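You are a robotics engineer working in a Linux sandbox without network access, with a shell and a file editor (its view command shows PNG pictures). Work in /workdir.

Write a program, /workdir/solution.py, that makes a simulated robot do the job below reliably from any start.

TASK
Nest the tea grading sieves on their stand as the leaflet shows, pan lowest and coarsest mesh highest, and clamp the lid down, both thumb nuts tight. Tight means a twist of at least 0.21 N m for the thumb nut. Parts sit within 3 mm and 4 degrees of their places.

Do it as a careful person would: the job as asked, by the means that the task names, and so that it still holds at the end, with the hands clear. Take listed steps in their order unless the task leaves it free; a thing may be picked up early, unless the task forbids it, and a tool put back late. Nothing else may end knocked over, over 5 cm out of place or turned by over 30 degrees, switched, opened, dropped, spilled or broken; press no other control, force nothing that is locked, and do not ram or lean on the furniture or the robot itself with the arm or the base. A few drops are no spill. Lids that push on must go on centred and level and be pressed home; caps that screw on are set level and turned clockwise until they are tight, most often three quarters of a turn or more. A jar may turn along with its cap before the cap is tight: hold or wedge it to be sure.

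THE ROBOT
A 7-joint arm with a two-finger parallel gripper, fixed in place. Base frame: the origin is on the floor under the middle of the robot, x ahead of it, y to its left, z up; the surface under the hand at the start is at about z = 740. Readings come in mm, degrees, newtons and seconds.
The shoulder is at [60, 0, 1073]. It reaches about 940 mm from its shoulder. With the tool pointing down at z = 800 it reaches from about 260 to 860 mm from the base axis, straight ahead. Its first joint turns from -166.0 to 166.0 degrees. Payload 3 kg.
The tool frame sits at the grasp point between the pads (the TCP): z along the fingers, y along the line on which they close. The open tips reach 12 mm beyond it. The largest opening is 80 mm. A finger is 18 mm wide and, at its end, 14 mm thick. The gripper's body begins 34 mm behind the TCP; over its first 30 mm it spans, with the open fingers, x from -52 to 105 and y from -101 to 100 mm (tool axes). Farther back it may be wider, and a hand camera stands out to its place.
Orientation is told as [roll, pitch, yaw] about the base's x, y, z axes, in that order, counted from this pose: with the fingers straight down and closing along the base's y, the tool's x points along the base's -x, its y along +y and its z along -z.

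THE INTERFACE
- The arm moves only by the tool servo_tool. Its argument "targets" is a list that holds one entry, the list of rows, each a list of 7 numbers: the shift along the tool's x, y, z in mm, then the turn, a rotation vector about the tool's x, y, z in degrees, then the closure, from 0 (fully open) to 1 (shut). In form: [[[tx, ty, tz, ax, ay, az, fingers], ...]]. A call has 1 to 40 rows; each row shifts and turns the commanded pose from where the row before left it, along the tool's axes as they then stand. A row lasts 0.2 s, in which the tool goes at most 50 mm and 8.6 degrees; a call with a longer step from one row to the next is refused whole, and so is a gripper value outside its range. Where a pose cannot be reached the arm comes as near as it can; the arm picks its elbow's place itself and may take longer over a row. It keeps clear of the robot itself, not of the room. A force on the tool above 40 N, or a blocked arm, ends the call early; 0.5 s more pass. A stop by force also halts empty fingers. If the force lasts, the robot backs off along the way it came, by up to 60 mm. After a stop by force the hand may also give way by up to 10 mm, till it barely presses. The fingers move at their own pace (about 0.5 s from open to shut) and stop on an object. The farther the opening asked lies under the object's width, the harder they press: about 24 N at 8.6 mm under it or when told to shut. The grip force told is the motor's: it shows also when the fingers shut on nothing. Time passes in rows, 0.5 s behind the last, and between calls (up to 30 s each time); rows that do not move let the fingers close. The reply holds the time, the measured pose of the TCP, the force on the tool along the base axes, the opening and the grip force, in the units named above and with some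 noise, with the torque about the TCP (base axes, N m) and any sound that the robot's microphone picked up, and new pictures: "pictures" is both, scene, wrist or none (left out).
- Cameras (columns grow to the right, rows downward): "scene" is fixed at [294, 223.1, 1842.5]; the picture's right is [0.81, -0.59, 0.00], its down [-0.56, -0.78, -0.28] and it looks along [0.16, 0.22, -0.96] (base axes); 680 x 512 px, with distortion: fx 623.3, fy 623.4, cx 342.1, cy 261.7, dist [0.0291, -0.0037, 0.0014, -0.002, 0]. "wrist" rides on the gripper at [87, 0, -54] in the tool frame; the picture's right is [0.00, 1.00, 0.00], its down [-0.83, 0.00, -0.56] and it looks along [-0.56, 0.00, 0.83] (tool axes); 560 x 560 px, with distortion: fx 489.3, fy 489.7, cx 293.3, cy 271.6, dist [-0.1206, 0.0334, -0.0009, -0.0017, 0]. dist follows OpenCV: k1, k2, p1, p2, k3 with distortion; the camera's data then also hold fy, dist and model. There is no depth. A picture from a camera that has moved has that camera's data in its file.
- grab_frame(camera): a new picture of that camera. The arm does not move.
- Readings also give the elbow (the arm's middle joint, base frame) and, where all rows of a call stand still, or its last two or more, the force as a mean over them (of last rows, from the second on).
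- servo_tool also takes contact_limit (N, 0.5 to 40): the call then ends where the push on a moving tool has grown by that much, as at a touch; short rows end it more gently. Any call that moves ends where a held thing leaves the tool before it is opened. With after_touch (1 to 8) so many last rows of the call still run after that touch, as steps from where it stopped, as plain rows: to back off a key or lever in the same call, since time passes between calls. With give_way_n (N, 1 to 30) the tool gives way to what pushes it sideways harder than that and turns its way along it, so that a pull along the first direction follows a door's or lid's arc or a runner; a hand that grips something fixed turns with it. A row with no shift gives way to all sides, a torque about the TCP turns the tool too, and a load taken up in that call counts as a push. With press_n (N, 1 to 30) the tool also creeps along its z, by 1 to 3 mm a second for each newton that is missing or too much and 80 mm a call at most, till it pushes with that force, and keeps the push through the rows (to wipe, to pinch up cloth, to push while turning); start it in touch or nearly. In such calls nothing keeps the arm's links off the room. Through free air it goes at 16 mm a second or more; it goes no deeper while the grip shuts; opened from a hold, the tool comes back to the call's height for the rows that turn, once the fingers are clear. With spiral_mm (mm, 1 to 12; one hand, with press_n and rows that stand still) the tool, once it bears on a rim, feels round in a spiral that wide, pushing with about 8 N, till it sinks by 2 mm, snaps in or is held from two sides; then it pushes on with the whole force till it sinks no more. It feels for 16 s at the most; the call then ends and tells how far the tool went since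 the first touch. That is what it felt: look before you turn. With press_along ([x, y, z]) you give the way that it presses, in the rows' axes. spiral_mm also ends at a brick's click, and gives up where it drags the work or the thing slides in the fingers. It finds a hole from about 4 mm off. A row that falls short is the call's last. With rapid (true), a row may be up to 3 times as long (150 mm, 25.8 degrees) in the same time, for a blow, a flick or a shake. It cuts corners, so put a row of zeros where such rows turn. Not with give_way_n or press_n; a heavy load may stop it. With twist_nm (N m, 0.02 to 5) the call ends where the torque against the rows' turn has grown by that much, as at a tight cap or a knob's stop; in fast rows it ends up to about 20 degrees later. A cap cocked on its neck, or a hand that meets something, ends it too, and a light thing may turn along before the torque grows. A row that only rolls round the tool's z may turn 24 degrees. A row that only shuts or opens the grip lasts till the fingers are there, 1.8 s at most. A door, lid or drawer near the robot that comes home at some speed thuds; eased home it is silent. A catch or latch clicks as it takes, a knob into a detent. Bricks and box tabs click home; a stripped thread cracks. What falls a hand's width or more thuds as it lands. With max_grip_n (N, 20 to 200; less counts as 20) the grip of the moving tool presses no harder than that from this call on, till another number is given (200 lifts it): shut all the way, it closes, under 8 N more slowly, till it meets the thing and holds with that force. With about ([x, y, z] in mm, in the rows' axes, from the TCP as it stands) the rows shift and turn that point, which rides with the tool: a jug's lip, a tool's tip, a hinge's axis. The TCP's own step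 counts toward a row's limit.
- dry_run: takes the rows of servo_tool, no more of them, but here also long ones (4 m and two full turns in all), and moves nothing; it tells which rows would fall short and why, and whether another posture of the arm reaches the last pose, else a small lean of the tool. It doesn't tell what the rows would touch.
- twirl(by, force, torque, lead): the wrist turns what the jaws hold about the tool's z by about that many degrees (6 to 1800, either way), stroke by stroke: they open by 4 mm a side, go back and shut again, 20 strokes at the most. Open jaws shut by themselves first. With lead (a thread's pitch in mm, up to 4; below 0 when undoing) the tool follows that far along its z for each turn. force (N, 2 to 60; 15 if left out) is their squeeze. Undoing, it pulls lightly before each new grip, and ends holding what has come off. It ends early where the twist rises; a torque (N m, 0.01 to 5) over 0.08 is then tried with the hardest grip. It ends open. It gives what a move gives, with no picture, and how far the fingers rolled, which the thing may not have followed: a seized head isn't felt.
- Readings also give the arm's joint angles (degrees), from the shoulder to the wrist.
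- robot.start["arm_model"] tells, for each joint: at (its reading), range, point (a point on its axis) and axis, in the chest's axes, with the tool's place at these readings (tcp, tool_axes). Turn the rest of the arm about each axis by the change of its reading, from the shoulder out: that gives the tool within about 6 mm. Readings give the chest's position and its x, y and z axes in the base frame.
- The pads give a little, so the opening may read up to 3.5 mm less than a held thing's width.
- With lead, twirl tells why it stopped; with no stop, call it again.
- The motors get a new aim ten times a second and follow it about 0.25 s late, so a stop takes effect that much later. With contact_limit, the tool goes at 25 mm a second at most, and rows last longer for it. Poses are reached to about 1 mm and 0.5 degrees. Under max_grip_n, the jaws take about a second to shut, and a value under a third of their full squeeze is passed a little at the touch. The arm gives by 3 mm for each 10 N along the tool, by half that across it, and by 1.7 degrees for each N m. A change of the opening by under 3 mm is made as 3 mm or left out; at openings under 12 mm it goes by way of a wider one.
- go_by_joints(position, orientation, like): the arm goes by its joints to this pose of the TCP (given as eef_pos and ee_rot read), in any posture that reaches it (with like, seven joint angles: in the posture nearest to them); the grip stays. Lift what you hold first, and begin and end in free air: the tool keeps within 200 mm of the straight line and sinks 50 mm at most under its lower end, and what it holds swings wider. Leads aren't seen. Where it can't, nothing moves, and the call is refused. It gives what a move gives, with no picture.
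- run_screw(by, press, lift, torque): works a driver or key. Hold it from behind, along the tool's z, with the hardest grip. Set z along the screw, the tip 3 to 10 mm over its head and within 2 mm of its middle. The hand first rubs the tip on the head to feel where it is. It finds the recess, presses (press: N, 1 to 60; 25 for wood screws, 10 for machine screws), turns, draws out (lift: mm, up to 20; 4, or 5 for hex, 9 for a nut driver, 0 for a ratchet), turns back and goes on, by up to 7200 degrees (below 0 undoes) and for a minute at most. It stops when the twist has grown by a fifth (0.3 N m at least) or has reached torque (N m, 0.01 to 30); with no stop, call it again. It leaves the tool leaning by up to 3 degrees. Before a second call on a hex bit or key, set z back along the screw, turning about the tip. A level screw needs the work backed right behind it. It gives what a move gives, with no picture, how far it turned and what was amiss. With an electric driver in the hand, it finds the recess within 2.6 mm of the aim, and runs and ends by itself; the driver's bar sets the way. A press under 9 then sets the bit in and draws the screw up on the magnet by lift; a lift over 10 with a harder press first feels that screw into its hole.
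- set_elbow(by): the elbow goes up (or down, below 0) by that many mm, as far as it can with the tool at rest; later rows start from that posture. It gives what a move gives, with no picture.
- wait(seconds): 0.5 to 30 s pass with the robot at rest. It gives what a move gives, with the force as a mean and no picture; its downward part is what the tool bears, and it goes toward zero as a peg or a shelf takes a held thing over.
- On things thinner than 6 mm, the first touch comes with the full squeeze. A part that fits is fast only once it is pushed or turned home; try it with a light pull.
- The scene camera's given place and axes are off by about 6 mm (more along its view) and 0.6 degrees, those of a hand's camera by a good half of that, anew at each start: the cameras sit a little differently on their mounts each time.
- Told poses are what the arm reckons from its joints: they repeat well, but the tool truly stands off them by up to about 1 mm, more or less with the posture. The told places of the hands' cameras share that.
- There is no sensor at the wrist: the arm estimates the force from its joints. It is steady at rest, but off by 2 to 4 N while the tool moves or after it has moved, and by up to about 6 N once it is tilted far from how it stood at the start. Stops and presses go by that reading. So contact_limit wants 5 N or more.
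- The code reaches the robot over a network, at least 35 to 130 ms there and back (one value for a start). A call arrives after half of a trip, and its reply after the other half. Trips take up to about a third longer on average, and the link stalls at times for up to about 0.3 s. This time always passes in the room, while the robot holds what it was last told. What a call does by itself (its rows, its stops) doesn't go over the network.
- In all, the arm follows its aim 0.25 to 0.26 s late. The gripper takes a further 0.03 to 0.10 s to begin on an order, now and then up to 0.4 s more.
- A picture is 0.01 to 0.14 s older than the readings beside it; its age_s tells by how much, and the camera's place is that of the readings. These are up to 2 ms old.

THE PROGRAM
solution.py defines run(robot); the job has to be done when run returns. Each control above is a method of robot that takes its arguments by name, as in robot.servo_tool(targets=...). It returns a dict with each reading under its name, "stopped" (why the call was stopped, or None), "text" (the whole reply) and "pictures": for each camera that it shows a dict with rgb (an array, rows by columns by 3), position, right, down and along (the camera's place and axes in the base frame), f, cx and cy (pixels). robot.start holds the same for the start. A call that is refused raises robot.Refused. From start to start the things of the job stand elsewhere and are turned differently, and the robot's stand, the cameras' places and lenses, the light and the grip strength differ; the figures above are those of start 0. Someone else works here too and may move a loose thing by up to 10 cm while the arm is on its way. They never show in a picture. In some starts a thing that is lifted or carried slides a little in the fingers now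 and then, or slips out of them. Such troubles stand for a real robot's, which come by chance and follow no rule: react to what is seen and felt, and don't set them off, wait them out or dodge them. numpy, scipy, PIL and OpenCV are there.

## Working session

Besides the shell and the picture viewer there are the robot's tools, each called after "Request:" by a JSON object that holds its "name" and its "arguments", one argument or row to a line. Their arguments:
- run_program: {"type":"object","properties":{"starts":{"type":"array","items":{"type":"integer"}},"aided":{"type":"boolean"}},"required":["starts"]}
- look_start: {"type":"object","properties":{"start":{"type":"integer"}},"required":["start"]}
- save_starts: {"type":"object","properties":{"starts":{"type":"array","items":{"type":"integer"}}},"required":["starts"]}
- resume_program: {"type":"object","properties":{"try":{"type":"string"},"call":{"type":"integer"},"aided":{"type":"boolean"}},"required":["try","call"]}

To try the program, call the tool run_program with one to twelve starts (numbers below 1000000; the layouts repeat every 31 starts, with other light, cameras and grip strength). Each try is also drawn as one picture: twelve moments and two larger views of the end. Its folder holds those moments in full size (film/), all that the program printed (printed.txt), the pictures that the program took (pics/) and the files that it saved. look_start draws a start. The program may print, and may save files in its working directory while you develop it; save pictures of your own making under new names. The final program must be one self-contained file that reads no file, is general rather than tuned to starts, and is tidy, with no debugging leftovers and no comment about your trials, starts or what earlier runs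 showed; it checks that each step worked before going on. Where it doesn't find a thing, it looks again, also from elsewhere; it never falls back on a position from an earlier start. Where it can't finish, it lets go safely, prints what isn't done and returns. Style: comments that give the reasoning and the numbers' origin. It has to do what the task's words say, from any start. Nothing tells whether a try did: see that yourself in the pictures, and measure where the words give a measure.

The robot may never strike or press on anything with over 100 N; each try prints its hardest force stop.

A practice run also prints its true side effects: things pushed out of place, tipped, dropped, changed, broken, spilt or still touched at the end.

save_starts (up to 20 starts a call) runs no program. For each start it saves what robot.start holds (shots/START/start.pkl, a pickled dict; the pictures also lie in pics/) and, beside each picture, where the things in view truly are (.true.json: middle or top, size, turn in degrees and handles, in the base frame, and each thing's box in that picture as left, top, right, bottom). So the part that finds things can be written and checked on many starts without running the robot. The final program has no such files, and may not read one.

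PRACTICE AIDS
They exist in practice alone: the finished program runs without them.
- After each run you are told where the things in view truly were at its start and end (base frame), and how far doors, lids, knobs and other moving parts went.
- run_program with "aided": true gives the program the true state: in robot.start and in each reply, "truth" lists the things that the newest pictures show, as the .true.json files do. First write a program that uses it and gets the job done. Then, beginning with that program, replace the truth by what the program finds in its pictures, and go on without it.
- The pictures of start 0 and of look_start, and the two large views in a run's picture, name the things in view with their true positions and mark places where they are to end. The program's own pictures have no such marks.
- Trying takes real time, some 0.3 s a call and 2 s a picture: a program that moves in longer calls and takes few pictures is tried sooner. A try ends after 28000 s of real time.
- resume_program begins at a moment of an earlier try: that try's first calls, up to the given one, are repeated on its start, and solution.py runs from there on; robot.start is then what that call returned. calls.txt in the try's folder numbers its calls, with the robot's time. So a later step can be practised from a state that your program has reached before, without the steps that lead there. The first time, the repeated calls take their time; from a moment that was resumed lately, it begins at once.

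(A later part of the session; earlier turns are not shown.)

```bash
cd /workdir && cat src/c_plan.py
```

```text
# ----------------------------------------------------------------------------------------------
# Room to move: the hand is a set of boxes and capsules, what stands about is a cloud of balls
# ----------------------------------------------------------------------------------------------
# (x, y and z ranges in the tool's axes), from the robot's description and pictures of the hand.
HAND_BOXES = np.array([
    [[-24, 24], [-104, 104], [-62, -34]],      # the body, thinner at its lower end
    [[-35, 35], [-104, 104], [-152, -62]],     # the body, and the grip on the last link
    [[-53, -20], [-19, 19], [-98, -34]],       # the box on its back
    [[70, 112], [-17, 17], [-86, -39]],        # the camera
    [[30, 80], [-8, 8], [-112, -62]],          # the camera's stalk
], float)
HAND_CORNERS = np.vstack([grid(*box) for box in HAND_BOXES])
HIGH = TABLE + 330.0    # travel by the joints may sink 50 mm; the tips then still clear the 260 mm leaflet
TIGHT = 3.0             # with less clearance than this, the hand goes by touch

# Half the width, half the length and the height of each kind of part.
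SIZES = {
    "pan": (RING_RADIUS, RING_RADIUS, RING_HEIGHT),
    "sieve": (RING_RADIUS, RING_RADIUS, RING_HEIGHT),
    "lid": (RING_RADIUS, RING_RADIUS, LID_HEIGHT),
    "nut": (NUT_RADIUS, NUT_RADIUS, NUT_HEIGHT),
    "bar": (BAR_WIDTH / 2, BAR_LENGTH / 2, BAR_HEIGHT),
    "rest": (REST_WIDTH / 2, REST_LENGTH / 2, REST_HEIGHT),
}


def box_distance(points, boxes):
    """The least distance from each point to the boxes, below 0 inside one."""
    out = np.abs(points[:, None] - boxes.mean(2)) - (boxes[..., 1] - boxes[..., 0]) / 2
    return (np.linalg.norm(np.maximum(out, 0), axis=2) + np.minimum(out.max(2), 0)).min(1)


def line_distance(points, a, b):
    share = np.clip((points - a) @ (b - a) / ((b - a) @ (b - a)), 0, 1)
    return np.linalg.norm(points - a - share[:, None] * (b - a), axis=1)


def balls(points, radius):
    return np.c_[points, np.full(len(points), float(radius))]


def board(along, across):
    """Points of the leaflet in its own frame, from their places on the leaning sheet."""
    return grid(along, across, [0]) @ turn([0, 1, 0], -LEAFLET_LEAN).T


class Part:
    """A loose thing. Its pose has the origin under its middle, z up, and y along a bar."""

    def __init__(self, kind, pose):
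        self.kind = kind
        self.name = kind        # a sieve's name gains its colour once that has been seen
        self.pose = pose
        self.placed = False

    def outline(self):
        """Points on its edges and its top, in its own frame."""
        x, y, top = SIZES[self.kind]
        if self.kind in ("bar", "rest"):
            return grid(np.linspace(-x, x, 3), np.linspace(-y, y, int(y / 5)), [0, top])
        if self.kind == "lid":
            return np.vstack([circle(x, LID_PLATE), circle(36, LID_PLATE, 18), circle(KNOB_RADIUS, top, 14)])
        return np.vstack([circle(x, top, int(x)), circle(x, top / 3, int(x)), circle(x / 2, top, 8)])

    def distance(self, points):
        """From points given in its own frame to its hull."""
        x, y, top = SIZES[self.kind]
        if self.kind in ("bar", "rest"):
            return box_distance(points, np.array([[[-x, x], [-y, y], [0, top]]]))
        out = np.c_[np.hypot(points[:, 0], points[:, 1]) - x, np.abs(points[:, 2] - top / 2) - top / 2]
        return np.linalg.norm(np.maximum(out, 0), axis=1) + np.minimum(out.max(1), 0)

    def overlaps(self, other):
        """Whether the two would stand in the same place, so that one must be a wrong or an old sighting."""
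        if "rest" in (self.kind, other.kind):
            return False
        return any(a.distance(a.pose.local([b.pose.p]) * [1, 1, 0])[0] < SIZES[b.kind][0] / 2
                   for a, b in ((self, other), (other, self)))

    def shown(self, view):
        """The share of its outline that a picture shows. A bar is as good as hidden without both its holes."""
        holes = self.pose.apply(grid([0], [-POST_OFFSET, POST_OFFSET], [BAR_HEIGHT]))
        if self.kind == "bar" and not view.inside(view.project(holes), 2.0).all():
            return 0.0
        return view.inside(view.project(self.pose.apply(self.outline())), 2.0).mean()


class Grip:
    """A way to hold a part: the tool's pose, the part's pose in the tool, and the opening on the way there."""

    def __init__(self, pose, held, opening, cost):
        self.pose, self.held, self.opening, self.cost = pose, held, opening, cost
        self.room = None        # the least clearance on the way down to it, once that is worked out


class Room:
    """What is known to stand on the table, and the plans that keep the arm clear of it."""

    def __init__(self, kin):
        self.kin = kin
        self.stand = None      # origin under the seat's middle, x away from the robot, y through the posts
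        self.leaflet = None    # origin in the middle of its lower edge, x towards its back
        self.parts = []

    def seat(self, level):
        """The foot of the part at this level of the stack: the pan's is 0, the lid's 6."""
        return self.stand.shifted(UP * (PLATE_HEIGHT + level * PITCH))

    def stud(self, side):
        """The top of the left (1) or the right (-1) stud."""
        return self.stand @ Pose([0.0, side * POST_OFFSET, STUD_TOP])

    def cloud(self, without=None):
        """Everything but one part. The bar's rest is left out with it: the fingers stay above the rest."""
        found = [balls(part.pose.apply(part.outline()), 1.0) for part in self.parts
                 if part is not without and not (part.kind == "rest" and without and without.kind == "bar")]
        plate = grid(np.linspace(-1, 1, 12) * PLATE_WIDTH / 2, np.linspace(-1, 1, 18) * PLATE_LENGTH / 2,
                     [PLATE_HEIGHT])
        posts = grid([0], [-POST_OFFSET, POST_OFFSET], np.arange(POST_SHOULDER - POST_RADIUS, PLATE_HEIGHT, -7))
        studs = grid([0], [-POST_OFFSET, POST_OFFSET], np.arange(STUD_TOP - STUD_RADIUS, POST_SHOULDER, -5))
        found += [balls(self.stand.apply(plate), 0.0), balls(self.stand.apply(posts), POST_RADIUS),
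                  balls(self.stand.apply(studs), STUD_RADIUS)]
        if self.leaflet is not None:
            sheet = board(np.linspace(0, LEAFLET_LENGTH, 21), np.linspace(-1, 1, 29) * LEAFLET_WIDTH / 2)
            found.append(balls(self.leaflet.apply(sheet), 8.0))    # its place is known to about that much
        return np.vstack(found)

    def clearance(self, pose, opening, cloud, load=None):
        """The least gap between the cloud and the hand, the wrist and the load (a part and its pose in the tool)."""
        least = pose.apply(HAND_CORNERS)[:, 2].min() - TABLE
        cloud = cloud[np.hypot(*(cloud[:, :2] - pose.p[:2]).T) < 330.0]
        if not len(cloud):
            return least
        points = cloud[:, :3]
        # A finger is 18 by 14 mm at its end and 27 mm thick at its root.
        fingers = [[[-10, 10], sorted([s * opening / 2, s * (opening / 2 + thick)]), z]
                   for s in (-1, 1) for thick, z in ((14, [-7, 12]), (27, [-34, -7]))]
        gaps = box_distance(pose.local(points), np.vstack([HAND_BOXES, fingers]))
        # The last two links stand along the tool. The forearm's fork passes the wrist's centre on the left.
        wrist, forearm = self.kin.wrist(pose)
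        left = unit(np.cross(pose.R[:, 2], wrist - pose.p))
        for a, b, radius in ((pose.apply([0, 0, -150]), pose.apply([0, 0, -250]), 48.0),
                             (pose.apply([0, 0, -210]), wrist, 55.0),
                             (wrist, wrist + 75.0 * left, 62.0),
                             (wrist + 75.0 * left, wrist + 260.0 * forearm, 62.0)):
            gaps = np.minimum(gaps, line_distance(points, a, b) - radius)
        if load is not None:
            part, held = load
            gaps = np.minimum(gaps, part.distance((pose @ held).local(points)))
        return min(least, float((gaps - cloud[:, 3]).min()))

    def way_clearance(self, poses, opening, cloud, load=None, needed=-np.inf):
        """The least clearance along a way; gives up as soon as that is under what is needed."""
        least = np.inf
        for pose in poses[:1] + steps(poses, 14.0, 7.0):
            if not self.kin.within_reach(pose):
                return -np.inf
            least = min(least, self.clearance(pose, opening, cloud, load))
            if least < needed:
                break
        return least

    def above(self, pose, z):
        """The pose at another height, drawn in or out where that would be beyond the arm's reach."""
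        stretch, outward = self.kin.stretch(pose), heading(self.kin.azimuth(pose.p))
        pose = pose.at(z)
        for _ in range(120):
            if self.kin.stretch(pose) > np.clip(stretch, 700.0, 710.0):
                pose = pose.shifted(-3.0 * outward)
            elif self.kin.stretch(pose) < np.clip(stretch, 227.0, 245.0):
                pose = pose.shifted(3.0 * outward)
            else:
                break
        return pose

    def column(self, pose):
        """The way up from a pose to the height of travel. A tool that leans far backs out from under the stack."""
        heights = [z for z in pose.p[2] + np.array([40.0, 90.0, 140.0, 220.0]) if z < HIGH - 5.0]
        back = at_height(pose.R[:, 2] / pose.R[2, 2], 0.0) * (pose.tilt > 25.0)
        return [pose] + [self.above(pose.shifted(back * np.clip(z - pose.p[2] - 40.0, 0.0, 100.0)), z)
                         for z in heights + [max(HIGH, pose.p[2])]]

    def best(self, options, cloud, needed=TIGHT, ample=14.0):
        """The option with the least cost, counting a lack of room as one, that can be reached from above."""
        choice, lowest = None, np.inf
        for grip in sorted(options, key=lambda option: option.cost):
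            if grip.cost >= lowest:
                break
            enough = max(needed, ample - (lowest - grip.cost))
            if self.way_clearance([grip.pose], grip.opening, cloud) < enough:
                continue
            way = self.column(grip.pose)
            grip.room = self.way_clearance(way, grip.opening, cloud, needed=enough)
            cost = grip.cost + max(0.0, ample - grip.room) + 6.0 * max(0.0, TIGHT - grip.room)
            if (grip.room >= enough and cost < lowest
                    and all(self.kin.inverse(pose) is not None for pose in (way[0], way[-1]))):
                choice, lowest = grip, cost
        return choice

    def strain(self, pose):
        """A cost for poses near the ends of the elbow's or the last joint's range, where the arm follows badly."""
        stretch = self.kin.stretch(pose)
        return (0.3 * max(0.0, stretch - 690.0, 260.0 - stretch)
                + 0.2 * max(0.0, abs(self.kin.roll(pose) - self.kin.limits[6].mean()) - 135.0))

    def ring_grips(self, part):
        """A ring is wider than the jaws, so one finger goes inside and they pinch its wall.

        Where an upright tool cannot get at it, the tool leans away from the ring's middle. The pads then tip
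        the ring up until its wall lies flat on them, so it sits in the hand just the same.
        """
        outward = self.kin.azimuth(part.pose.p) - part.pose.yaw
        for swing, side, lean in itertools.product(range(-180, 180, 10), (-1, 1), (0, 6, 11, 16, 21)):
            inward = heading(outward + swing)
            # The pads are 17 mm tall, so they lie on the wall with the TCP 8 mm under the rim. A leaning tool
            # grips higher, to keep the hand's low end off the neighbours.
            depth = 8.0 if lean < 11 else 6.0
            square = tool_down(at_height(-WALL_RADIUS * inward, RING_HEIGHT - depth), outward + swing + 90.0 * side)
            pose = part.pose @ Pose(square.p, turn(np.cross(inward, UP), lean) @ square.R)
            # Rings are let down by their near wall, so a like grip saves turning on the way.
            twist = abs(self.kin.roll(pose) + 90.0 * side)
            yield Grip(pose, square.inverse(), 22.0, 0.5 * lean + 0.03 * twist + self.strain(pose))

    def round_grips(self, part, height, opening, roll):
        """From above on a knob or a nut, best with the last joint at `roll`.

        A lean is about the line on which the jaws close, so the part stays upright on the table as they shut.
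        """
        outward = self.kin.azimuth(part.pose.p) - part.pose.yaw
        for swing, lean in itertools.product(range(-180, 180, 5), (0, 10, -10, 20, -20, 30, -30, 40, 45, 50)):
            # A leaning finger's corner hangs up to 3 mm lower than its end.
            square = tool_down([0, 0, height + 0.09 * abs(lean)], outward + swing)
            grip = Pose(square.p, square.R @ turn([0, 1, 0], lean))
            pose = part.pose @ grip
            yield Grip(pose, grip.inverse(), opening,
                       (8.0 + 0.5 * abs(lean)) * bool(lean) + 0.03 * abs(self.kin.roll(pose) - roll)
                       + self.strain(pose))

    def bar_grips(self, part, offsets):
        """Across the bar, the tips 1.5 mm over its underside, so that it can be set on a flat top.

        An offset is towards the camera, which then has the nearer hole in full view.
        """
        for (rank, offset), side in itertools.product(enumerate(offsets), (-1, 1)):
            square = tool_down([0, 0, 13.5], 90.0 * side)
            grip = Pose(square.p + offset * square.R[:, 0], square.R)
            pose = part.pose @ grip
            twist = abs(abs(self.kin.roll(pose)) - 90.0)
            yield Grip(pose, grip.inverse(), 46.0, rank + 0.01 * twist + self.strain(pose))

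    def placings(self, part, held, foot, roll, opening):
        """The tool poses that put a held part on this foot, best with the last joint at `roll`."""
        for yaw in range(0, 360, 180 if part.kind == "bar" else 5):
            pose = foot @ upright([0, 0, 0], yaw) @ held.inverse()
            # Rings are let down by their near wall: the far one is harder to reach and close to the leaflet.
            if part.kind not in ("pan", "sieve") or self.stand.local(pose.p)[0] < -40.0:
                yield Grip(pose, held, opening, 0.02 * abs(self.kin.roll(pose) - roll) + self.strain(pose))

    def carry(self, start, goal, part, held, opening):
        """A way for a held part from one pose in free air to another.

        It stays as low as the neighbours allow, so that a part that slips has the least way to fall, and
        rises only in front of its goal. Where no low way is free it goes over the posts.
        """
        cloud, load = self.cloud(part), (part, held)
        needed = min(8.0, min(self.clearance(p, opening, cloud, load) for p in (start, goal)) - 0.5)

        def route(*corners):
            # The last joint cannot go all the way round, so the turn is shared out by that joint's angle.
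            points = np.vstack([np.linspace(a, b, 3)[1:] for a, b in zip(corners, corners[1:])])
            run = np.cumsum([gap(a, b) for a, b in zip([corners[0], *points], points)])
            rolls = np.interp(run, [0.0, max(run[-1], 1.0)], [self.kin.roll(start), self.kin.roll(goal)])
            return [tool_down(point, self.kin.azimuth(point) - roll) for point, roll in zip(points[:-1], rolls)]

        low = max(start.p[2], TABLE + RING_HEIGHT + 12.0 + max(held.p[2], 12.0))
        top = max(low, goal.p[2])
        first, last = [start, self.above(start, low)], [self.above(goal, top), goal]
        straight = (gap(start.p, goal.p) < 60.0 or top == low) and abs(self.kin.roll(start) - self.kin.roll(goal)) < 120.0
        ways = [[start, self.above(start, top)] + last] if straight else []
        back = -self.stand.R[:, 0] if gap(goal.p, self.stand.p) < 110.0 else np.zeros(3)
        detours = [self.stand.apply([x, y, low - TABLE]) for x in (-150, -220, -290) for y in (-300, -200, 200, 300)]
        for distance, detour in itertools.product((130.0, 170.0), [None] + detours):
            front = goal.shifted(back * distance).at(low)
            middle = (first[-1].p + front.p) / 2 if detour is None else detour
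            ways.append(first + route(first[-1].p, middle, front.p) + [front, front.at(top)] + last)
        ways.sort(key=lambda way: sum(np.linalg.norm(a.p - b.p) for a, b in zip(way, way[1:])))
        up, down = self.column(start), self.column(goal)
        ways.append(up + route(up[-1].p, (up[-1].p + down[-1].p) / 2, down[-1].p) + down[::-1])
        for way in ways:
            if self.way_clearance(way, opening, cloud, load, needed) >= needed:
                return way
        raise Trouble(f"there is no free way for the {part.name}")
```

```bash
cd /workdir && cat src/d_see.py src/e_fit.py
```

```text
# ----------------------------------------------------------------------------------------------
# Pictures, and the rough search for things in them by colour
# ----------------------------------------------------------------------------------------------
# Points of the table's plane from 200 to 960 mm from the shoulder, which is as far as a leaning hand gets.
WORK_AREA = grid(np.arange(-400, 1030, 15), np.arange(-960, 961, 15), [TABLE])
WORK_AREA = WORK_AREA[np.abs(np.hypot(WORK_AREA[:, 0] - 60.0, WORK_AREA[:, 1]) - 580.0) < 380.0]


def ramp(value, zero, one):
    return np.clip((value - zero) / (one - zero), 0.0, 1.0)


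def chroma(logs):
    """Hue in degrees (0 red, 120 green) and saturation, from logs less the table's; the paper counts as white."""
    red, blue = np.exp(logs[..., 0] + 0.03), np.exp(logs[..., 1] - 0.13)
    u, v = 2 * red - 1 - blue, 3 ** 0.5 * (1 - blue)
    return np.degrees(np.arctan2(v, u)), np.hypot(u, v) / (red + 1 + blue)


class View:
    """One picture with its camera. `pose` has x to the right, y down and z along the view."""

    def __init__(self, picture):
        axes = np.array([picture["right"], picture["down"], picture["along"]], float).T
        self.told = self.pose = Pose(picture["position"], Rotation.from_matrix(axes).as_matrix())
        self.focal = np.array([picture["f"], picture.get("fy", picture["f"])], float)
        self.centre = np.array([picture["cx"], picture["cy"]], float)
        self.dist = picture.get("dist", [0.0] * 5)
        self.rgb = np.asarray(picture["rgb"], np.float32)
        self.open = np.ones(self.rgb.shape[:2], np.uint8)    # 0 where the robot itself is in the way
        # Edges are sought with colour counting more than brightness, which shadows and glints change too.
        smooth = cv2.GaussianBlur(self.rgb, (0, 0), 0.7)
        self.smooth = 1.5 * smooth - 1.1 * smooth.mean(2, keepdims=True)
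        self.colours = {}

    def project(self, points):
        """Pixel positions; far outside the picture for points that are behind or beside the camera."""
        local = self.pose.local(points)
        x, y = (local[..., i] / np.maximum(local[..., 2], 1.0) for i in (0, 1))
        k1, k2, p1, p2, k3 = self.dist
        rr = x * x + y * y
        near = np.minimum(rr, 1.5)
        radial = 1 + near * (k1 + near * (k2 + near * k3))
        bent = np.stack([x * radial + 2 * p1 * x * y + p2 * (rr + 2 * x * x),
                         y * radial + 2 * p2 * x * y + p1 * (rr + 2 * y * y)], -1)
        return np.where((local[..., 2:] > 1.0) & (rr[..., None] < 4.0), bent * self.focal + self.centre, -1e3)

    def hide(self, spheres):
        """Mark what these spheres (x, y, z, radius) cover."""
        depths = self.pose.local(spheres[:, :3])[:, 2]
        for pixel, depth, radius in zip(self.project(spheres[:, :3]), depths, spheres[:, 3]):
            if pixel[0] > -1e3:
                size = self.focal[0] * radius / max(depth, radius)
                cv2.circle(self.open, tuple(int(v) for v in pixel), int(size), 0, -1)

    def cover(self, points):
        """Mark what a convex thing with these corners covers."""
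        pixels = self.project(points)
        pixels = np.rint(pixels[pixels[:, 0] > -1e3]).astype(np.int32)
        if len(pixels):
            cv2.fillConvexPoly(self.open, cv2.convexHull(pixels), 0)

    def hide_fingers(self, tool, opening):
        for side in (-1, 1):
            ends = grid([-11, 11], side * (opening / 2 + np.array([-1.5, 16.0])), [13.0])
            roots = grid([-12, 12], side * (opening / 2 + np.array([-1.5, 34.0])), [-34.0])
            self.cover(tool.apply(np.vstack([ends, roots])))

    def read(self, image, pixels):
        """The values of an image at these pixels; NaN outside the picture and on the robot."""
        column, row = (np.rint(pixels[..., i]).astype(int) for i in (0, 1))
        height, width = self.open.shape
        seen = (column >= 0) & (column < width) & (row >= 0) & (row < height)
        column, row = column * seen, row * seen
        values = image[row, column].astype(np.float32)
        values[~(seen & (self.open[row, column] > 0))] = np.nan
        return values

    def inside(self, pixels, margin):
        """Which pixels lie this far inside the picture and not on the robot."""
        within = (pixels > margin).all(-1) & (pixels < np.array(self.open.shape[::-1]) - 1 - margin).all(-1)
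        return within & ~np.isnan(self.read(self.open, pixels))

    def sample(self, colour, points):
        return self.read(self.colours[colour], self.project(points))

    def logs(self, blur):
        """Log red/green, log blue/green and log green: a colour cast or a shadow only adds to these."""
        red, green, blue = cv2.split(np.log(cv2.GaussianBlur(self.rgb, (0, 0), blur) + 2.0))
        return np.dstack([red - green, blue - green, green])

    def classify(self, table):
        """How well each pixel matches each material, from its logs less the table's.

        The materials lie at (0, 0, 0) table, (0.2, -1.0, -0.6) brass, (0.27, -0.07, -0.8) the bar,
        (-0.18, 0.34, -0.9) the stand, (0, 0.04, -0.65) mesh and (-0.03, 0.13, 0.1) paper. The table's own
        spread is 0.01 in colour, and shadows darken it by up to 0.4.
        """
        logs = self.logs(1.0) - np.float32(table)
        red, blue, light = cv2.split(logs)
        hue, saturation = chroma(logs)
        brass = ramp(blue, -0.25, -0.5)
        brown = ramp(red, 0.07, 0.15) * ramp(hue, 30.0, 25.0)
        slate = ramp(blue, 0.17, 0.26) * ramp(red, -0.07, -0.13) * ramp(light, -0.2, -0.4)
        self.colours = {
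            "table": ramp(np.hypot(red, blue), 0.09, 0.05) * ramp(light, -0.6, -0.35),
            "brass": brass, "brown": brown, "slate": slate,
            "grey": ramp(light, -0.2, -0.45) * (1 - brass) * (1 - slate) * (1 - brown / 2),
            "paper": ramp(blue, 0.05, 0.09) * ramp(light, -0.45, -0.25),
            "hue": hue, "saturation": saturation, "band": ramp(saturation, 0.08, 0.27),
        }
        for name in ("brass", "brown", "slate"):
            self.colours["not " + name] = 1 - self.colours[name]


def table_colour(view):
    """The logs of the commonest colour in the table's plane."""
    values = view.read(view.logs(1.5), view.project(WORK_AREA))
    values = values[~np.isnan(values[:, 0])]
    if len(values) < 40:
        raise Trouble("the table is not in view")
    values = values[::1 + len(values) // 1500]
    alike = np.linalg.norm((values[:, None] - values) * [1, 1, 0.1], axis=2) < 0.04
    # The wood is the yellowest of the large surfaces; the floor, the walls and the paper are bluer.
    counts = alike.sum(1)
    common = np.flatnonzero(counts > 0.4 * counts.max())
    rough = values[common, 1].min()
    common = common[values[common, 1] < rough + 0.06]
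    return np.median(values[alike[common[counts[common].argmax()]]], axis=0)


def frame(length, width, z, step=12.0):
    """Points along a rectangle's edges; its length lies along y."""
    x, y = (np.linspace(-size / 2, size / 2, 2 + int(size / step)) for size in (width, length))
    return np.vstack([grid(x, y[[0, -1]], [z]), grid(x[[0, -1]], y, [z])])


def opposite(points):
    """Pairs of points on opposite sides of the middle; a pair matches only as well as its worse point."""
    return np.stack([points, points * [-1, -1, 1]], axis=1)


# For each kind: the spacing of the search, the turns to try, and groups of points of the part, each with the
# material that it should show and the share of it that must. The first group also picks the places to try.
PATTERNS = {
    "stand": (6.0, range(0, 180, 4), [
        ("slate", 0.7, np.vstack([frame(PLATE_LENGTH - 12, PLATE_WIDTH - 12, PLATE_HEIGHT),
                                  frame(PLATE_LENGTH - 50, PLATE_WIDTH - 30, PLATE_HEIGHT, 30.0)])),
        ("not slate", 0.75, frame(PLATE_LENGTH + 20, PLATE_WIDTH + 20, PLATE_HEIGHT / 2)),
        ("table", 0.1, opposite(frame(PLATE_LENGTH + 70, PLATE_WIDTH + 70, 0, 30.0)))]),
    "bar": (3.0, range(0, 180, 3), [
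        ("brown", 0.65, frame(BAR_LENGTH - 8, BAR_WIDTH - 12, 20.0)),
        ("not brown", 0.7, frame(BAR_LENGTH + 16, BAR_WIDTH + 18, 15.0)),
        ("table", 0.1, opposite(frame(BAR_LENGTH + 40, BAR_WIDTH + 50, 0, 30.0)))]),
    "lid": (4.0, [0], [
        ("brass", 0.65, np.vstack([circle(47, LID_PLATE, 24), circle(37, LID_PLATE, 18)])),
        ("not brass", 0.7, circle(13, LID_HEIGHT, 10)),
        ("not brass", 0.7, circle(62, LID_PLATE / 2, 24))]),
    "pan": (4.0, [0], [
        ("brass", 0.8, np.vstack([circle(47, 20, 24), circle(33, 20, 12)])),
        ("brass", 0.8, circle(13, LID_HEIGHT, 10)),
        ("not brass", 0.6, circle(64, RING_HEIGHT / 2, 24))]),
    "sieve": (4.0, [0], [
        ("grey", 0.6, np.vstack([circle(46, 20, 24), circle(33, 20, 16), circle(15, 20, 8)])),
        ("not brass", 0.8, circle(36, 20, 12)),
        ("table", 0.15, opposite(circle(68, RING_HEIGHT / 2, 30)))]),
    "nut": (2.0, [0], [
        ("brass", 0.6, circle(11, NUT_HEIGHT - 2, 12)),
        ("not brass", 0.8, circle(26, NUT_HEIGHT / 2, 16)),
        ("table", 0.15, opposite(circle(30, NUT_HEIGHT / 2, 16)))]),
}


def match(view, groups, places, yaws):
    """The score of a pattern at each place with its best turn (0 where it does not fit), and that turn."""
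    scores = np.zeros((len(yaws), len(places)))
    for row, yaw in zip(scores, yaws):
        alive = np.arange(len(places))
        for colour, least, points in groups:
            pattern = points.reshape(len(points), -1, 3) @ turn(UP, yaw).T
            values = view.sample(colour, places[alive, None, None] + pattern).min(2)
            seen = (~np.isnan(values)).sum(1)
            share = np.nansum(values, axis=1) / np.maximum(seen, 1)
            fits = (share >= least) & (seen >= (0.6 if points.ndim == 2 else 0.3) * len(points))
            row[alive] = np.where(fits, row[alive] + share / len(groups), 0.0)
            alive = alive[fits]
    return scores.max(0), np.asarray(yaws)[scores.argmax(0)]


def detect(view, kind, within=np.inf):
    """The likely poses of things of a kind that stand within this distance of the camera, the best first."""
    spacing, yaws, groups = PATTERNS[kind]
    area = WORK_AREA[view.inside(view.project(WORK_AREA), 0.0) & (np.hypot(*(WORK_AREA - view.pose.p).T[:2]) < within)]
    if not len(area):
        return []
    places = grid(*(np.arange(area[:, i].min(), area[:, i].max(), spacing) for i in (0, 1)), [TABLE])
    colour, _, points = groups[0]
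    probes = [[0, 0, points[0, 2]]] if len(yaws) > 1 else points[:12:4]
    hits = sum(view.sample(colour, places + probe) > 0.4 for probe in probes)
    places = places[hits > 0]
    scores, turns = match(view, groups, places, yaws)
    found = []
    while len(scores) and scores.max() > 0:
        best = scores.argmax()
        distance = np.linalg.norm(places - places[best], axis=1)
        # The score has a flat top, so its middle is taken.
        top = (distance < 20.0) & (scores > scores[best] - 0.015)
        found.append(upright(places[top].mean(0), turns[best]))
        scores[distance < {"nut": 28.0, "bar": 150.0}.get(kind, 90.0)] = 0.0
    return found


def detect_leaflet(view, stand):
    """The leaflet stands behind the stand: paper inside its border, the table before and beside it."""
    half = LEAFLET_WIDTH / 2
    groups = [("paper", 0.5, np.vstack([board([5], np.linspace(5 - half, half - 5, 20)),
                                        board(np.linspace(5, 150, 8), [5 - half, half - 5])])),
              ("paper", 0.4, board(np.linspace(20, 160, 5), np.linspace(20 - half, half - 20, 9))),
              ("table", 0.3, np.vstack([grid([-12], np.linspace(-half, half, 16), [0]),
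                                        board(np.linspace(0, 150, 8), [-12 - half, half + 12])]))]
    places = stand.apply(grid(np.arange(80, 260, 6), np.arange(-240, 241, 6), [0]))
    scores, turns = match(view, groups, places, stand.yaw + np.arange(-40, 41, 3))
    best = scores.argmax()
    return upright(places[best], turns[best]) if scores[best] > 0 else None


def arm_spheres(kin, angles):
    """Spheres that cover the robot at these joint angles."""
    tool, points, _ = kin.forward(np.asarray(angles, float))
    chain = [kin.shoulder - UP * 330.0, kin.shoulder, points[3], points[5], tool.apply([0, 0, -210]),
             tool.apply([0, 0, -90])]
    links = np.vstack([np.linspace(a, b, 8) for a, b in zip(chain, chain[1:])])
    hand = tool.apply([[0, -65, -75], [0, 65, -75], [0, -35, -15], [0, 35, -15], [75, 0, -70]])
    return np.vstack([balls(links, 105.0), balls(hand, 55.0)])


# ----------------------------------------------------------------------------------------------
# Exact poses: the edges that a thing should show are fitted to those in the picture
# ----------------------------------------------------------------------------------------------
class Edge:
    """Points on an edge, with its direction and the way out across it.

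    With a material, the edge is taken only where that lies inside and not outside. One without is
    used in the last rounds of a fit alone, when it can no longer be mistaken for its neighbour.
    """

    def __init__(self, points, along, out, material):
        self.points, self.material = np.asarray(points, float), material
        self.along, self.out = (np.broadcast_to(v, self.points.shape) for v in (along, out))


def arc(eye, radius, z, side, material=None, out=(1, 0), centre=(0, 0, 0)):
    """The part of a level circle that `eye` sees; `out` is given as (radial, upward).

    side: "near" or "far" as an outer wall there faces the eye or not, "all", or "inside" for what shows
    of a ring's inner wall through its opening.
    """
    radial = circle(1.0, 0.0, int(np.clip(4 * radius, 30, 150)))
    points = radial * radius + UP * z
    sight = eye - centre - points
    facing = (radial * sight).sum(1) / np.linalg.norm(sight, axis=1)
    if side == "inside":
        crossing = points + sight * (RING_HEIGHT - z) / np.maximum(sight[:, 2:], 1.0)
        keep = (facing < -0.15) & (np.hypot(crossing[:, 0], crossing[:, 1]) < RING_INSIDE)
    else:
        keep = {"near": facing > 0.12, "far": facing < -0.03, "all": facing < 2.0}[side]
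    radial = radial[keep]
    return Edge(points[keep] + centre, np.cross(UP, radial), out[0] * radial + out[1] * UP, material)


def flanks(eye, radius, low, high, material=None, centre=(0, 0, 0)):
    """The two upright outlines of a cylinder; there are none from nearly overhead."""
    sight = eye - centre
    spread = np.degrees(np.arccos(min(1.0, radius / max(np.hypot(sight[0], sight[1]), 1e-6))))
    heights = np.linspace(low, high, 2 + int((high - low) / 4) if spread > 20.0 else 0)
    radial = np.repeat([heading(bearing(sight) + s * spread) for s in (-1, 1)], len(heights), axis=0)
    return Edge(radial * radius + np.outer(np.tile(heights, 2), UP) + centre, UP, radial, material)


def box_outline(eye, half_x, half_y, low, high, material):
    """The outline of a box: its upper edges where a side faces away, its lower edges where one faces the eye."""
    edges = []
    for out, reach, span in (((1, 0, 0), half_x, half_y), ((-1, 0, 0), half_x, half_y),
                             ((0, 1, 0), half_y, half_x), ((0, -1, 0), half_y, half_x)):
        out = np.array(out, float)
        along = np.cross(UP, out)
        middle = out * reach + UP * (low if eye @ out > reach else high)
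        edges.append(Edge(middle + np.outer(np.linspace(3 - span, span - 3, 20 + int(span / 5)), along), along, out, material))
    return edges


def stand_edges(eye):
    # The plate's edges are rounded, so its outline lies between 5.5 and 13 mm.
    edges = box_outline(eye, PLATE_WIDTH / 2, PLATE_LENGTH / 2, 5.5, 13.0, "slate")
    edges.append(arc(eye, SEAT_RADIUS, SEAT_TOP, "all"))
    for centre in grid([0], [-POST_OFFSET, POST_OFFSET], [0]):
        edges += [flanks(eye, POST_RADIUS, 90.0, POST_SHOULDER - 4, centre=centre),
                  arc(eye, POST_RADIUS, POST_SHOULDER, "near", centre=centre),
                  flanks(eye, STUD_RADIUS, POST_SHOULDER + 12, STUD_TOP - 4, centre=centre),
                  arc(eye, STUD_TIP, STUD_TOP, "near", centre=centre)]
    return edges


def rim_edges(eye, material):
    return [arc(eye, RING_RADIUS, RING_HEIGHT, "far", material), arc(eye, RING_RADIUS, RING_HEIGHT, "near"),
            arc(eye, RING_INSIDE, RING_HEIGHT - RIM_BEVEL, "far")]


def sieve_edges(eye):
    return rim_edges(eye, None) + [
        arc(eye, radius, z, side, "band", (0, out))
        for radius, side, heights in ((RING_RADIUS, "near", OUTER_BAND), (RING_INSIDE, "inside", INNER_BAND))
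        for z, out in zip(heights, (-1, 1))]


def pan_edges(eye):
    return rim_edges(eye, "brass") + [arc(eye, RING_RADIUS, SKIRT, "near", "brass")]


def lid_edges(eye):
    return [arc(eye, RING_RADIUS - 0.3, LID_PLATE, "far", "brass"), arc(eye, RING_RADIUS - 0.3, SKIRT, "near", "brass"),
            arc(eye, KNOB_RADIUS, LID_HEIGHT, "far", "not brass"), arc(eye, KNOB_RADIUS, LID_HEIGHT, "near"),
            arc(eye, KNOB_RADIUS, LID_PLATE + 0.8, "near", "not brass")]


def bar_edges(eye):
    return (box_outline(eye, BAR_WIDTH / 2, BAR_LENGTH / 2, 0.5, BAR_HEIGHT, "brown")
            + [arc(eye, BAR_HOLE, BAR_HEIGHT, "all", centre=centre)
               for centre in grid([0], [-POST_OFFSET, POST_OFFSET], [0])])


def nut_edges(eye):
    knurl = NUT_RADIUS - 0.7    # halfway between the ribs' crests and their roots
    return [arc(eye, knurl, NUT_HEIGHT, "far", "brass"), arc(eye, knurl, NUT_BOSS, "near", "brass"),
            flanks(eye, NUT_RADIUS, NUT_BOSS + 1, NUT_HEIGHT - 1, "brass"), arc(eye, NUT_HOLE, NUT_HEIGHT, "all")]


EDGES = {"stand": stand_edges, "sieve": sieve_edges, "pan": pan_edges, "lid": lid_edges, "bar": bar_edges,
         "nut": nut_edges}


def find_edges(view, pose, edges, reach):
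    """Looks across each edge point for the edge in the picture, up to `reach` pixels away.

    Returns the points that are in view, their pixels and unit normals there, how far along the normal the
    edge was found (NaN for none), and whether their edge has a material.
    """
    materials = np.concatenate([np.full(len(edge.points), edge.material or "") for edge in edges])
    points, along, out = (np.vstack([getattr(edge, name) for edge in edges]) for name in ("points", "along", "out"))
    pixels = view.project(pose.apply(points))
    seen = view.inside(pixels, 4.0)
    materials, points, along, out, pixels = (a[seen] for a in (materials, points, along, out, pixels))
    if not seen.any():
        return points, pixels, pixels, np.zeros(0), materials != ""
    tangent = view.project(pose.apply(points + 0.3 * along)) - pixels
    normal = tangent[:, ::-1] * [1, -1] / np.maximum(np.linalg.norm(tangent, axis=1), 1e-9)[:, None]
    normal *= np.where(((view.project(pose.apply(points + 0.3 * out)) - pixels) * normal).sum(1) < 0, -1, 1)[:, None]
    # Samples lie half a pixel apart; the contrast is taken over 2 pixels, the material over 5.
    offsets = np.arange(-np.ceil(2 * reach) - 6, np.ceil(2 * reach) + 7) / 2
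    line = (pixels[:, None] + offsets[:, None] * normal[:, None]).astype(np.float32)

    def profile(image, rows=slice(None)):
        return cv2.remap(image, line[rows], None, cv2.INTER_LINEAR, borderMode=cv2.BORDER_REPLICATE)

    colour = profile(view.smooth)
    contrast = np.linalg.norm(colour[:, 7:-3] - colour[:, 3:-7], axis=2)
    peaks = (contrast[:, 1:-1] >= contrast[:, :-2]) & (contrast[:, 1:-1] > contrast[:, 2:]) & (contrast[:, 1:-1] > 5.0)
    score = peaks * np.sqrt(contrast[:, 1:-1]) * np.exp(-0.5 * (offsets[6:-6] / reach) ** 2)
    for material in set(materials) - {""}:
        share = profile(view.colours[material], materials == material)
        score[materials == material] *= ramp(share[:, 1:-11] - share[:, 11:-1], 0.2, 0.7)
    row, best = np.arange(len(score)), score.argmax(1)
    before, at, after = (contrast[row, best + i] for i in range(3))
    found = offsets[6:-6][best] + 0.25 * (after - before) / np.maximum(2 * at - before - after, 1e-6)
    return points, pixels, normal, np.where(score[row, best] > 0, found, np.nan), materials != ""


def fit(kind, arrange, spread, reaches, start=None):
    """Finds the numbers that make the edges of a thing lie on the seen ones.

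    arrange(numbers) gives a list of (view, pose of the thing). `spread` is how far from 0 each number is
    expected to be, and `reaches` how many mm each round looks for the edges. Returns the numbers and a score:
    the share of the edge points that then lie on a seen edge.
    """
    spread = np.asarray(spread, float)
    numbers = np.zeros(len(spread)) if start is None else np.array(start, float)
    for reach in reaches:
        matches, scales = [], []
        for view, pose in arrange(numbers):
            eye = pose.local(view.pose.p)
            edges = EDGES[kind](eye)
            scale = view.focal[0] / np.median(np.linalg.norm(np.vstack([e.points for e in edges]) - eye, axis=1))
            edges = [edge for edge in edges if edge.material or reach <= 1.0 or reach * scale <= 3.0]
            matches.append(find_edges(view, pose, edges, max(2.0, reach * scale)))
            scales.append(np.full(len(matches[-1][0]), scale))
        pixels, normal, found, sure = (np.concatenate([match[i] for match in matches]) for i in (1, 2, 3, 4))
        scales, good = np.concatenate(scales), ~np.isnan(found)
        if good.sum() < 12:
            return numbers, 0.0
        slopes = np.empty((len(found), len(numbers)))
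        for i, step in enumerate(0.02 * np.eye(len(numbers))):
            moved = [view.project(pose.apply(match[0])) for (view, pose), match in zip(arrange(numbers + step), matches)]
            slopes[:, i] = ((np.vstack(moved) - pixels) * normal).sum(1) / 0.02
        J, wanted, change = slopes[good], found[good], np.zeros(len(numbers))
        for width in np.geomspace(reach, reach / 8, 5):
            # Outliers fade as the width shrinks. Neighbours share their errors, so each counts as 1.5 pixels off.
            misfit = (wanted - J @ change) / np.maximum(width * scales[good], 0.6)
            weights = 1.0 / (1.5 * (1.0 + misfit ** 2)) ** 2
            change = np.linalg.solve((J.T * weights) @ J + np.diag(spread ** -2),
                                     (J.T * weights) @ wanted - numbers / spread ** 2)
        numbers = numbers + change
    close = np.abs(np.nan_to_num(found - slopes @ change, nan=99.0)) < 1.0 + 0.25 * scales
    # An edge without a material can match by chance, so it counts less. The 10 keeps a few points at the picture's edge from scoring well.
    weights = np.where(sure, 1.0, 0.4)
    return numbers, weights[close].sum() / (weights.sum() + 10.0)
```

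```bash
cd /workdir && cat src/f_eyes.py dev.py build.py ed.py t_park.py; ls runs
```

```text
# ----------------------------------------------------------------------------------------------
# Keeping track of things
# ----------------------------------------------------------------------------------------------
BAND_HUES = {"red": 5.0, "orange": 23.0, "yellow": 44.0, "green": 120.0, "blue": -141.0}
KINDS = ("bar", "lid", "pan", "sieve", "nut")
REACHES = (9.0, 5.0, 2.0, 1.0, 0.8, 0.6)
SEEN = 0.42     # the least score of a fit: a part in plain view scores 0.6 to 0.9, a mistake under 0.3

# How far a pose may be off, as shifts along and turns about its own axes.
STANDING = (8.0, 8.0, 0.2, 0.05, 0.05, 4.0)
LOOSE = (12.0, 12.0, 12.0, 10.0, 10.0, 6.0)
ON_STUD = (0.7, 0.7, 5.0, 2.0, 2.0, 1.0)
HELD = (4.0, 1.5, 6.0, 1.5, 4.0, 2.0)       # in the tool's axes: the pads fix y, but a part can slide and swing


def measure(view, kind, pose, spread, shifts=((0, 0, 0),), held=Pose([0, 0, 0])):
    """The score and the pose of the best of the fits that begin at these shifts from a pose.

    For a part in the hand, `pose` is the tool's and `held` the part's pose in it.
    """
    def fitted(start, reaches):
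        numbers, score = fit(kind, lambda six: [(view, start.nudged(six) @ held)], spread, reaches)
        return score, start.nudged(numbers)

    # A pose that is nearly right is best fitted from close by, where no other edge can draw it away.
    best = fitted(pose, REACHES[2:])
    for shift in shifts:
        best = max(best, fitted(pose @ Pose(shift), REACHES), key=lambda result: result[0])
    # A fit is held back a little towards where it began, so the best one is begun anew.
    score, pose = max(best, fitted(best[1], REACHES[1:]), key=lambda result: result[0])
    return score, pose @ held


def name_of(view, kind, pose):
    """A sieve is named by the hue of the strongest colours on its bands."""
    if kind != "sieve":
        return kind
    eye = pose.local(view.pose.p)
    points = pose.apply(np.vstack([arc(eye, RING_RADIUS, z, "near").points for z in (15, 19, 23)]
                                  + [arc(eye, RING_INSIDE, np.mean(INNER_BAND), "inside").points]))
    hues, saturations = view.sample("hue", points), np.nan_to_num(view.sample("saturation", points))
    hues = hues[saturations > max(0.15, np.percentile(saturations, 60))]
    votes = {colour: (np.abs(wrap(hues - hue)) < (9.0 if 0 < hue < 60 else 30.0)).sum()
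             for colour, hue in BAND_HUES.items()}
    colour = max(votes, key=votes.get)
    return f"{colour} sieve" if votes[colour] > max(10, 0.6 * len(hues)) else kind


class Eyes:
    def __init__(self, robot, arm, room):
        self.robot, self.arm, self.room = robot, arm, room
        self.mount = np.zeros(6)    # how the hand's camera really sits, against its given pose
        self.table = None           # the table's colour in the hand's camera
        self.scene = None           # the scene camera's latest picture
        self.scene_shift = np.zeros(3)
        self.calibrated = False

    def look(self):
        view = View(self.robot.grab_frame(camera="wrist")["pictures"]["wrist"])
        view.pose = view.told.nudged(self.mount)
        view.hide_fingers(self.arm.pose, self.arm.width)
        view.classify(table_colour(view) if self.table is None else self.table)
        return view

    def look_down(self):
        self.scene = view = View(self.robot.grab_frame(camera="scene")["pictures"]["scene"])
        view.pose = view.told.shifted(self.scene_shift)
        view.hide(arm_spheres(self.arm.kin, self.arm.reply["joint angles"]))
        view.classify(table_colour(view))
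        return view

    def cover_posts(self, view):
        for side in (-1, 1):
            post = np.vstack([circle(POST_RADIUS + 1, z, 8) for z in (PLATE_HEIGHT, POST_SHOULDER)]
                             + [circle(STUD_RADIUS + 1, STUD_TOP, 8)])
            view.cover(self.room.stand.apply(post + [0, side * POST_OFFSET, 0]))

    def cover_stack(self, view):
        for part in self.room.parts:
            if part.placed:
                view.cover(part.pose.apply(part.outline()))

    # ---- the stand ---------------------------------------------------------------------------
    def spot_stand(self, view):
        """Its rough pose, or None. It looks the same from both sides, so x is taken away from the robot."""
        for pose in detect(view, "stand"):
            away = self.arm.kin.azimuth(pose.p)
            return upright(pose.p, away + wrap(pose.yaw - away, 180.0))
        return None

    def calibrate(self, views):
        """Views from all round give the stand's pose and the mount of the hand's camera together."""
        self.table = np.median([table_colour(view) for view in views], axis=0)
        for view in views:
            view.classify(self.table)
        spotted = [pose for pose in map(self.spot_stand, views) if pose and gap(pose.p, self.room.stand.p) < 120.0]
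        if not spotted:
            raise Trouble("the stand is not in the hand's pictures")
        rough = upright(np.median([pose.p for pose in spotted], axis=0), np.median([pose.yaw for pose in spotted]))

        def arrange(numbers):
            for view in views:
                view.pose = view.told.nudged(numbers[:6])
            return [(view, rough @ upright([*numbers[6:8], 0], numbers[8])) for view in views]

        numbers, score = fit("stand", arrange, (4, 4, 4, 0.5, 0.5, 0.5, 20, 20, 5), (14, 8, 4, 2.5, 2, 1.5, 1.5))
        if score < 0.5:
            raise Trouble("the stand could not be measured")
        self.mount, self.room.stand, self.calibrated = numbers[:6], arrange(numbers)[0][1], True
        # The scene camera is off by a centimetre or two at the table; the stand shows by how much.
        seen = self.spot_stand(self.scene)
        if seen and gap(seen.p, self.room.stand.p) < 50.0:
            self.scene_shift = self.scene_shift + self.room.stand.p - seen.p
            self.scene.pose = self.scene.told.shifted(self.scene_shift)
        leaflets = (detect_leaflet(view, self.room.stand) for view in [self.scene] + views)
        self.room.leaflet = next((pose for pose in leaflets if pose), None)

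    def follow_stand(self, view):
        """Measures the stand again and takes the stack along if it has been moved. Returns whether it is seen."""
        self.cover_stack(view)
        score, pose = measure(view, "stand", self.room.stand, STANDING)
        if score < SEEN:
            score, pose = measure(view, "stand", self.spot_stand(view) or self.room.stand, STANDING)
        change = upright(at_height(pose.p, TABLE), pose.yaw) @ self.room.stand.inverse()
        if score >= SEEN and (gap(pose.p, self.room.stand.p) > 1.5 or pose.angle_to(self.room.stand) > 0.8):
            self.room.stand = change @ self.room.stand
            for part in self.room.parts:
                if part.placed:
                    part.pose = change @ part.pose
        return score >= SEEN

    # ---- loose things ------------------------------------------------------------------------
    def take_stock(self, view):
        """Enters what a picture roughly shows and is not yet known; a closer look confirms it later."""
        self.cover_stack(view)
        for kind in KINDS:
            for pose in detect(view, kind):
                new = Part(kind, pose)
                if not any(new.overlaps(part) for part in self.room.parts):
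                    self.room.parts.append(new)

    def guess(self, name):
        """A loose part of this name, else a sieve whose colour has not been seen yet, else None.

        The one nearest to the stand comes first, since it gets harder to reach as the stand fills.
        """
        loose = sorted((part for part in self.room.parts if not part.placed),
                       key=lambda part: gap(part.pose.p, self.room.stand.p))
        named = [part for part in loose if part.name == name]
        return next(iter(named or [part for part in loose if name.endswith(part.name)]), None)

    def observe(self, view):
        """Enters the parts in a picture from high up, in place of what was believed of them. Returns them."""
        self.cover_posts(view)
        self.cover_stack(view)
        seen = []
        for kind in KINDS:
            for rough in detect(view, kind, 420.0):
                levels = (TABLE, TABLE + REST_HEIGHT) if kind == "bar" else (TABLE,)
                score, pose = max((measure(view, kind, rough.at(z), STANDING) for z in levels), key=lambda m: m[0])
                part = Part(kind, pose)
                if score < 0.55:
                    # It may have been dropped onto the edge of something.
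                    other, pose = measure(view, kind, rough, LOOSE, grid([-8, 8], [-8, 8], [10]))
                    if other > max(score + 0.15, 0.55) and TABLE - 3.0 < pose.p[2] < TABLE + 45.0:
                        score, part.pose = other, pose
                if score >= SEEN and part.shown(view) > 0.7 and not any(part.overlaps(p) for p in seen):
                    part.name = name_of(view, kind, part.pose)
                    seen.append(part)
        placed = {part.name for part in self.room.parts if part.placed and part.kind != "nut"}
        seen = [part for part in seen if part.name not in placed | {"sieve"}]

        def outdated(old):
            bare = np.nan_to_num(view.sample("table", old.pose.apply(old.outline()))).mean() > 0.8
            return bare or any(old.overlaps(new) or old.name == new.name != "nut" for new in seen)

        self.room.parts = seen + [old for old in self.room.parts
                                  if old.placed or old.kind == "rest" or not outdated(old)]
        # The bar's rest is hidden under it, and stays behind when the bar is taken.
        if not any(part.kind == "rest" for part in self.room.parts):
            self.room.parts += [Part("rest", part.pose.at(TABLE)) for part in seen
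                                if part.kind == "bar" and part.pose.p[2] > TABLE + REST_HEIGHT / 2]
        return seen

    def locate(self, part, view, spread=STANDING, shifts=((0, 0, 0),)):
        """Measures a part near its believed pose. Returns whether it is there."""
        score, pose = measure(view, part.kind, part.pose, spread, shifts)
        there = score >= SEEN and name_of(view, part.kind, pose) == part.name
        if there:
            part.pose = pose
        return there

    def in_hand(self, part, held):
        """The pose of a part in the hand; it may have slid down since it was `held`."""
        tool = self.arm.pose
        score, pose = measure(self.look(), part.kind, tool, HELD, grid([0], [0], [0, 4, 8, 12]), held)
        if score < 0.3:
            raise Trouble(f"the {part.name} sits askew in the hand")
        return tool.inverse() @ pose

    def bare_spot(self, part, now):
        """The nearest place for a part where the table is bare and the hand has room on all sides."""
        room = self.room
        x, y, _ = SIZES[part.kind]
        area = grid(np.linspace(-x - 45, x + 45, 9), np.linspace(-y - 40, y + 40, 19), [0])
        cloud = room.cloud(part)[:, :3]
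        spots = [(gap(p, now.p) + 0.5 * abs(twist) + 3.0 * max(0.0, 290.0 - gap(p, room.stand.p)), p, twist)
                 for p in WORK_AREA[::3] for twist in (range(-90, 90, 30) if part.kind == "bar" else [0])
                 if 380.0 < gap(p, room.kin.shoulder) < 680.0 and gap(p, room.stand.p) > 220.0]
        for _, p, twist in sorted(spots, key=lambda spot: spot[0]):
            pose = upright(p, now.yaw + twist)
            if (np.nan_to_num(self.scene.sample("table", pose.apply(area))).mean() > 0.985
                    and part.distance(pose.local(cloud) * [1, 1, 0]).min() > 35.0):
                return pose
        raise Trouble(f"there is no bare spot for the {part.name}")
import json,traceback
np.set_printoptions(precision=1,suppress=True,linewidth=200)
KIND={'brass pan':'pan','sieve lid':'lid','thumb nut':'nut','clamp bar':'bar'}
LOG=[]; JOB=None; CUR=['']; TRUTH=[[]]; DETAIL=[]
_print=print
def note(*a):
    DETAIL.append(f"{JOB.arm.reply['time']:7.1f} "+' '.join(str(x) for x in a)); open('detail.txt','w').write('\n'.join(DETAIL)+'\n')
def print(*a):
    note(*a); _print(int(JOB.arm.reply['time']),CUR[0],*[str(x)[:110] for x in a])
class Tap:
    def __init__(s,robot): s.r=robot; s.start=robot.start; s.Refused=robot.Refused
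    def __getattr__(s,n): return getattr(s.r,n)
    def grab_frame(s,camera):
        g=s.r.grab_frame(camera=camera); arm=JOB.arm; r=arm.reply; TRUTH[0]=g.get('truth',[])
        fr=[f.name for f in traceback.extract_stack()][:-1]; tag='/'.join(fr[fr.index('persist')+1:]) if 'persist' in fr else ''
        LOG.append(dict(tag=tag,camera=camera,time=r['time'],p=arm.pose.p.tolist(),R=arm.pose.R.tolist(),truth=TRUTH[0],q=r['joint angles'],width=r['width'],part=CUR[0],campos=list(g['pictures'][camera]['position']),
            mount=JOB.eyes.mount.tolist(),table=None if JOB.eyes.table is None else JOB.eyes.table.tolist(),stand=JOB.room.stand and [*JOB.room.stand.p.tolist(),JOB.room.stand.yaw],
            parts=[(p.name,p.placed,p.pose.p.tolist(),p.pose.R.tolist()) for p in JOB.room.parts],held=JOB.load and (JOB.grip.held.p.tolist(),JOB.grip.held.R.tolist())))
        json.dump(LOG,open('log.json','w')); note('  pic',len(LOG)-1,tag)
        return g
def err(name,kind,pose):
    mid=pose.apply([0,0,SIZES[kind][2]/2]); l=[t for t in TRUTH[0] if KIND.get(t['name'],t['name'])==name]
    if not l: return ''
    t=min(l,key=lambda t:np.linalg.norm(mid-t['centre'])); return f"ERR {mid-t['centre']} truetilt {t['tilt']}"
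def hook(cls,name,after,before=None):
    f=getattr(cls,name)
    def g(self,*a,**k):
        if before: before(self,*a,**k)
        r=f(self,*a,**k); after(self,r,*a,**k); return r
    setattr(cls,name,g)
LAST=[0]
_measure=measure
def measure(*a,**k):
    r=_measure(*a,**k); LAST[0]=r[0]; return r
hook(Eyes,'locate',lambda s,r,part,*a:note('  locate',part.name,r,f'{LAST[0]:.2f}',part.pose.p,f'tilt {part.pose.tilt:.1f}','in stand',s.room.stand.local(part.pose.p),err(part.name,part.kind,part.pose)))
hook(Eyes,'in_hand',lambda s,r,part,held:note('  in_hand',part.name,f'{LAST[0]:.2f}','change',(held.inverse()@r).p,f'{held.angle_to(r):.1f}deg w',s.arm.width,err(part.name,part.kind,s.arm.pose@r)))
hook(Eyes,'observe',lambda s,r,v:note('  observe',[f'{p.name} {p.pose.p} {p.pose.tilt:.0f} {err(p.name,p.kind,p.pose)}' for p in r]))
hook(Eyes,'take_stock',lambda s,r,v:note('  stock',[f'{p.name} {p.pose.p[:2].round()}' for p in s.room.parts if not p.placed]))
hook(Eyes,'calibrate',lambda s,r,v:note('  stand',s.room.stand.p,round(s.room.stand.yaw,1),'mount',s.mount,'shift',s.scene_shift,'leaflet',s.room.leaflet and s.room.stand.local(s.room.leaflet.p)))
hook(Eyes,'follow_stand',lambda s,r,v:note('  follow',r,f'{LAST[0]:.2f}',s.room.stand.p,round(s.room.stand.yaw,1)))
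hook(Job,'find',lambda s,r,n:note('found',n,r.pose.p),lambda s,n:CUR.__setitem__(0,n))
hook(Job,'pick',lambda s,r,p,**k:note('picked',p.name,f'room {s.grip.room:.0f} lean {s.grip.pose.tilt:.0f} roll {s.arm.kin.roll(s.grip.pose):.0f}'))
hook(Job,'release',lambda s,r:note('released at',s.arm.pose.p))
hook(Arm,'feel',lambda s,r,by,*a:note('  feel',by[2].round(1),r,'z',s.pose.p[2]))
hook(Arm,'twirl',lambda s,r,a:note('  twirl',a,r,s.pose.p,f'tilt {s.pose.tilt:.1f}',[s.reply.get(k) for k in('fingers rolled','strokes','moment','mean force','stopped')]))
def _sent(s,st,poses,**o):
    if st and 'as much as was asked' not in st or 'press_n' in o: note('  STOP',s.reply['text'].replace('\n',' | '))
    if 'press_n' in o: _print(int(s.reply['time']),CUR[0],'spiral')
hook(Arm,'send',_sent)
_init=Job.__init__
def init(s,robot):
    global JOB
    JOB=s; _init(s,Tap(robot))
Job.__init__=init
import sys,glob
src=''.join(open(f).read() for f in sorted(glob.glob('src/*.py')))
for f in sys.argv[1:]: src+='\n\n'+open(f).read()
compile(src,'solution.py','exec'); open('solution.py','w').write(src); print(len(src.splitlines()),'lines')
import os; os.chdir('/workdir')
def sub(p,a,b):
    s=open(p).read(); assert s.count(a)==1,(p,a,s.count(a)); open(p,'w').write(s.replace(a,b))
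from off import *
exec(open('src/g_job.py').read())
class R: pass
for s in range(31):
    st=pickle.load(open(f'shots/{s}/start.pkl','rb')); r=R(); r.start=st; j=Job(r); out=[]
    j.travel=lambda p:out.append(j.arm.kin.inverse(p).round().tolist()); j.eyes.look_down=lambda:None
    g=j.search(); next(g); next(g)
    print(s,st['eef_pos'],st['ee_rot'],np.round(st['joint angles']),out[0],out[1][0])
print(j.arm.kin.limits)
002_start1
004_start1
005_start9
006_start9
007_start1
008_start9
009_start9
010_start9
011_start40
012_start40
013_start41
013_start42
013_start43
013_start44
013_start45
013_start46
014_start47
014_start48
014_start49
014_start50
014_start51
014_start52
015_start50
016_start50
017_start53
017_start54
017_start55
017_start56
017_start57
017_start58
017_start59
017_start79
```

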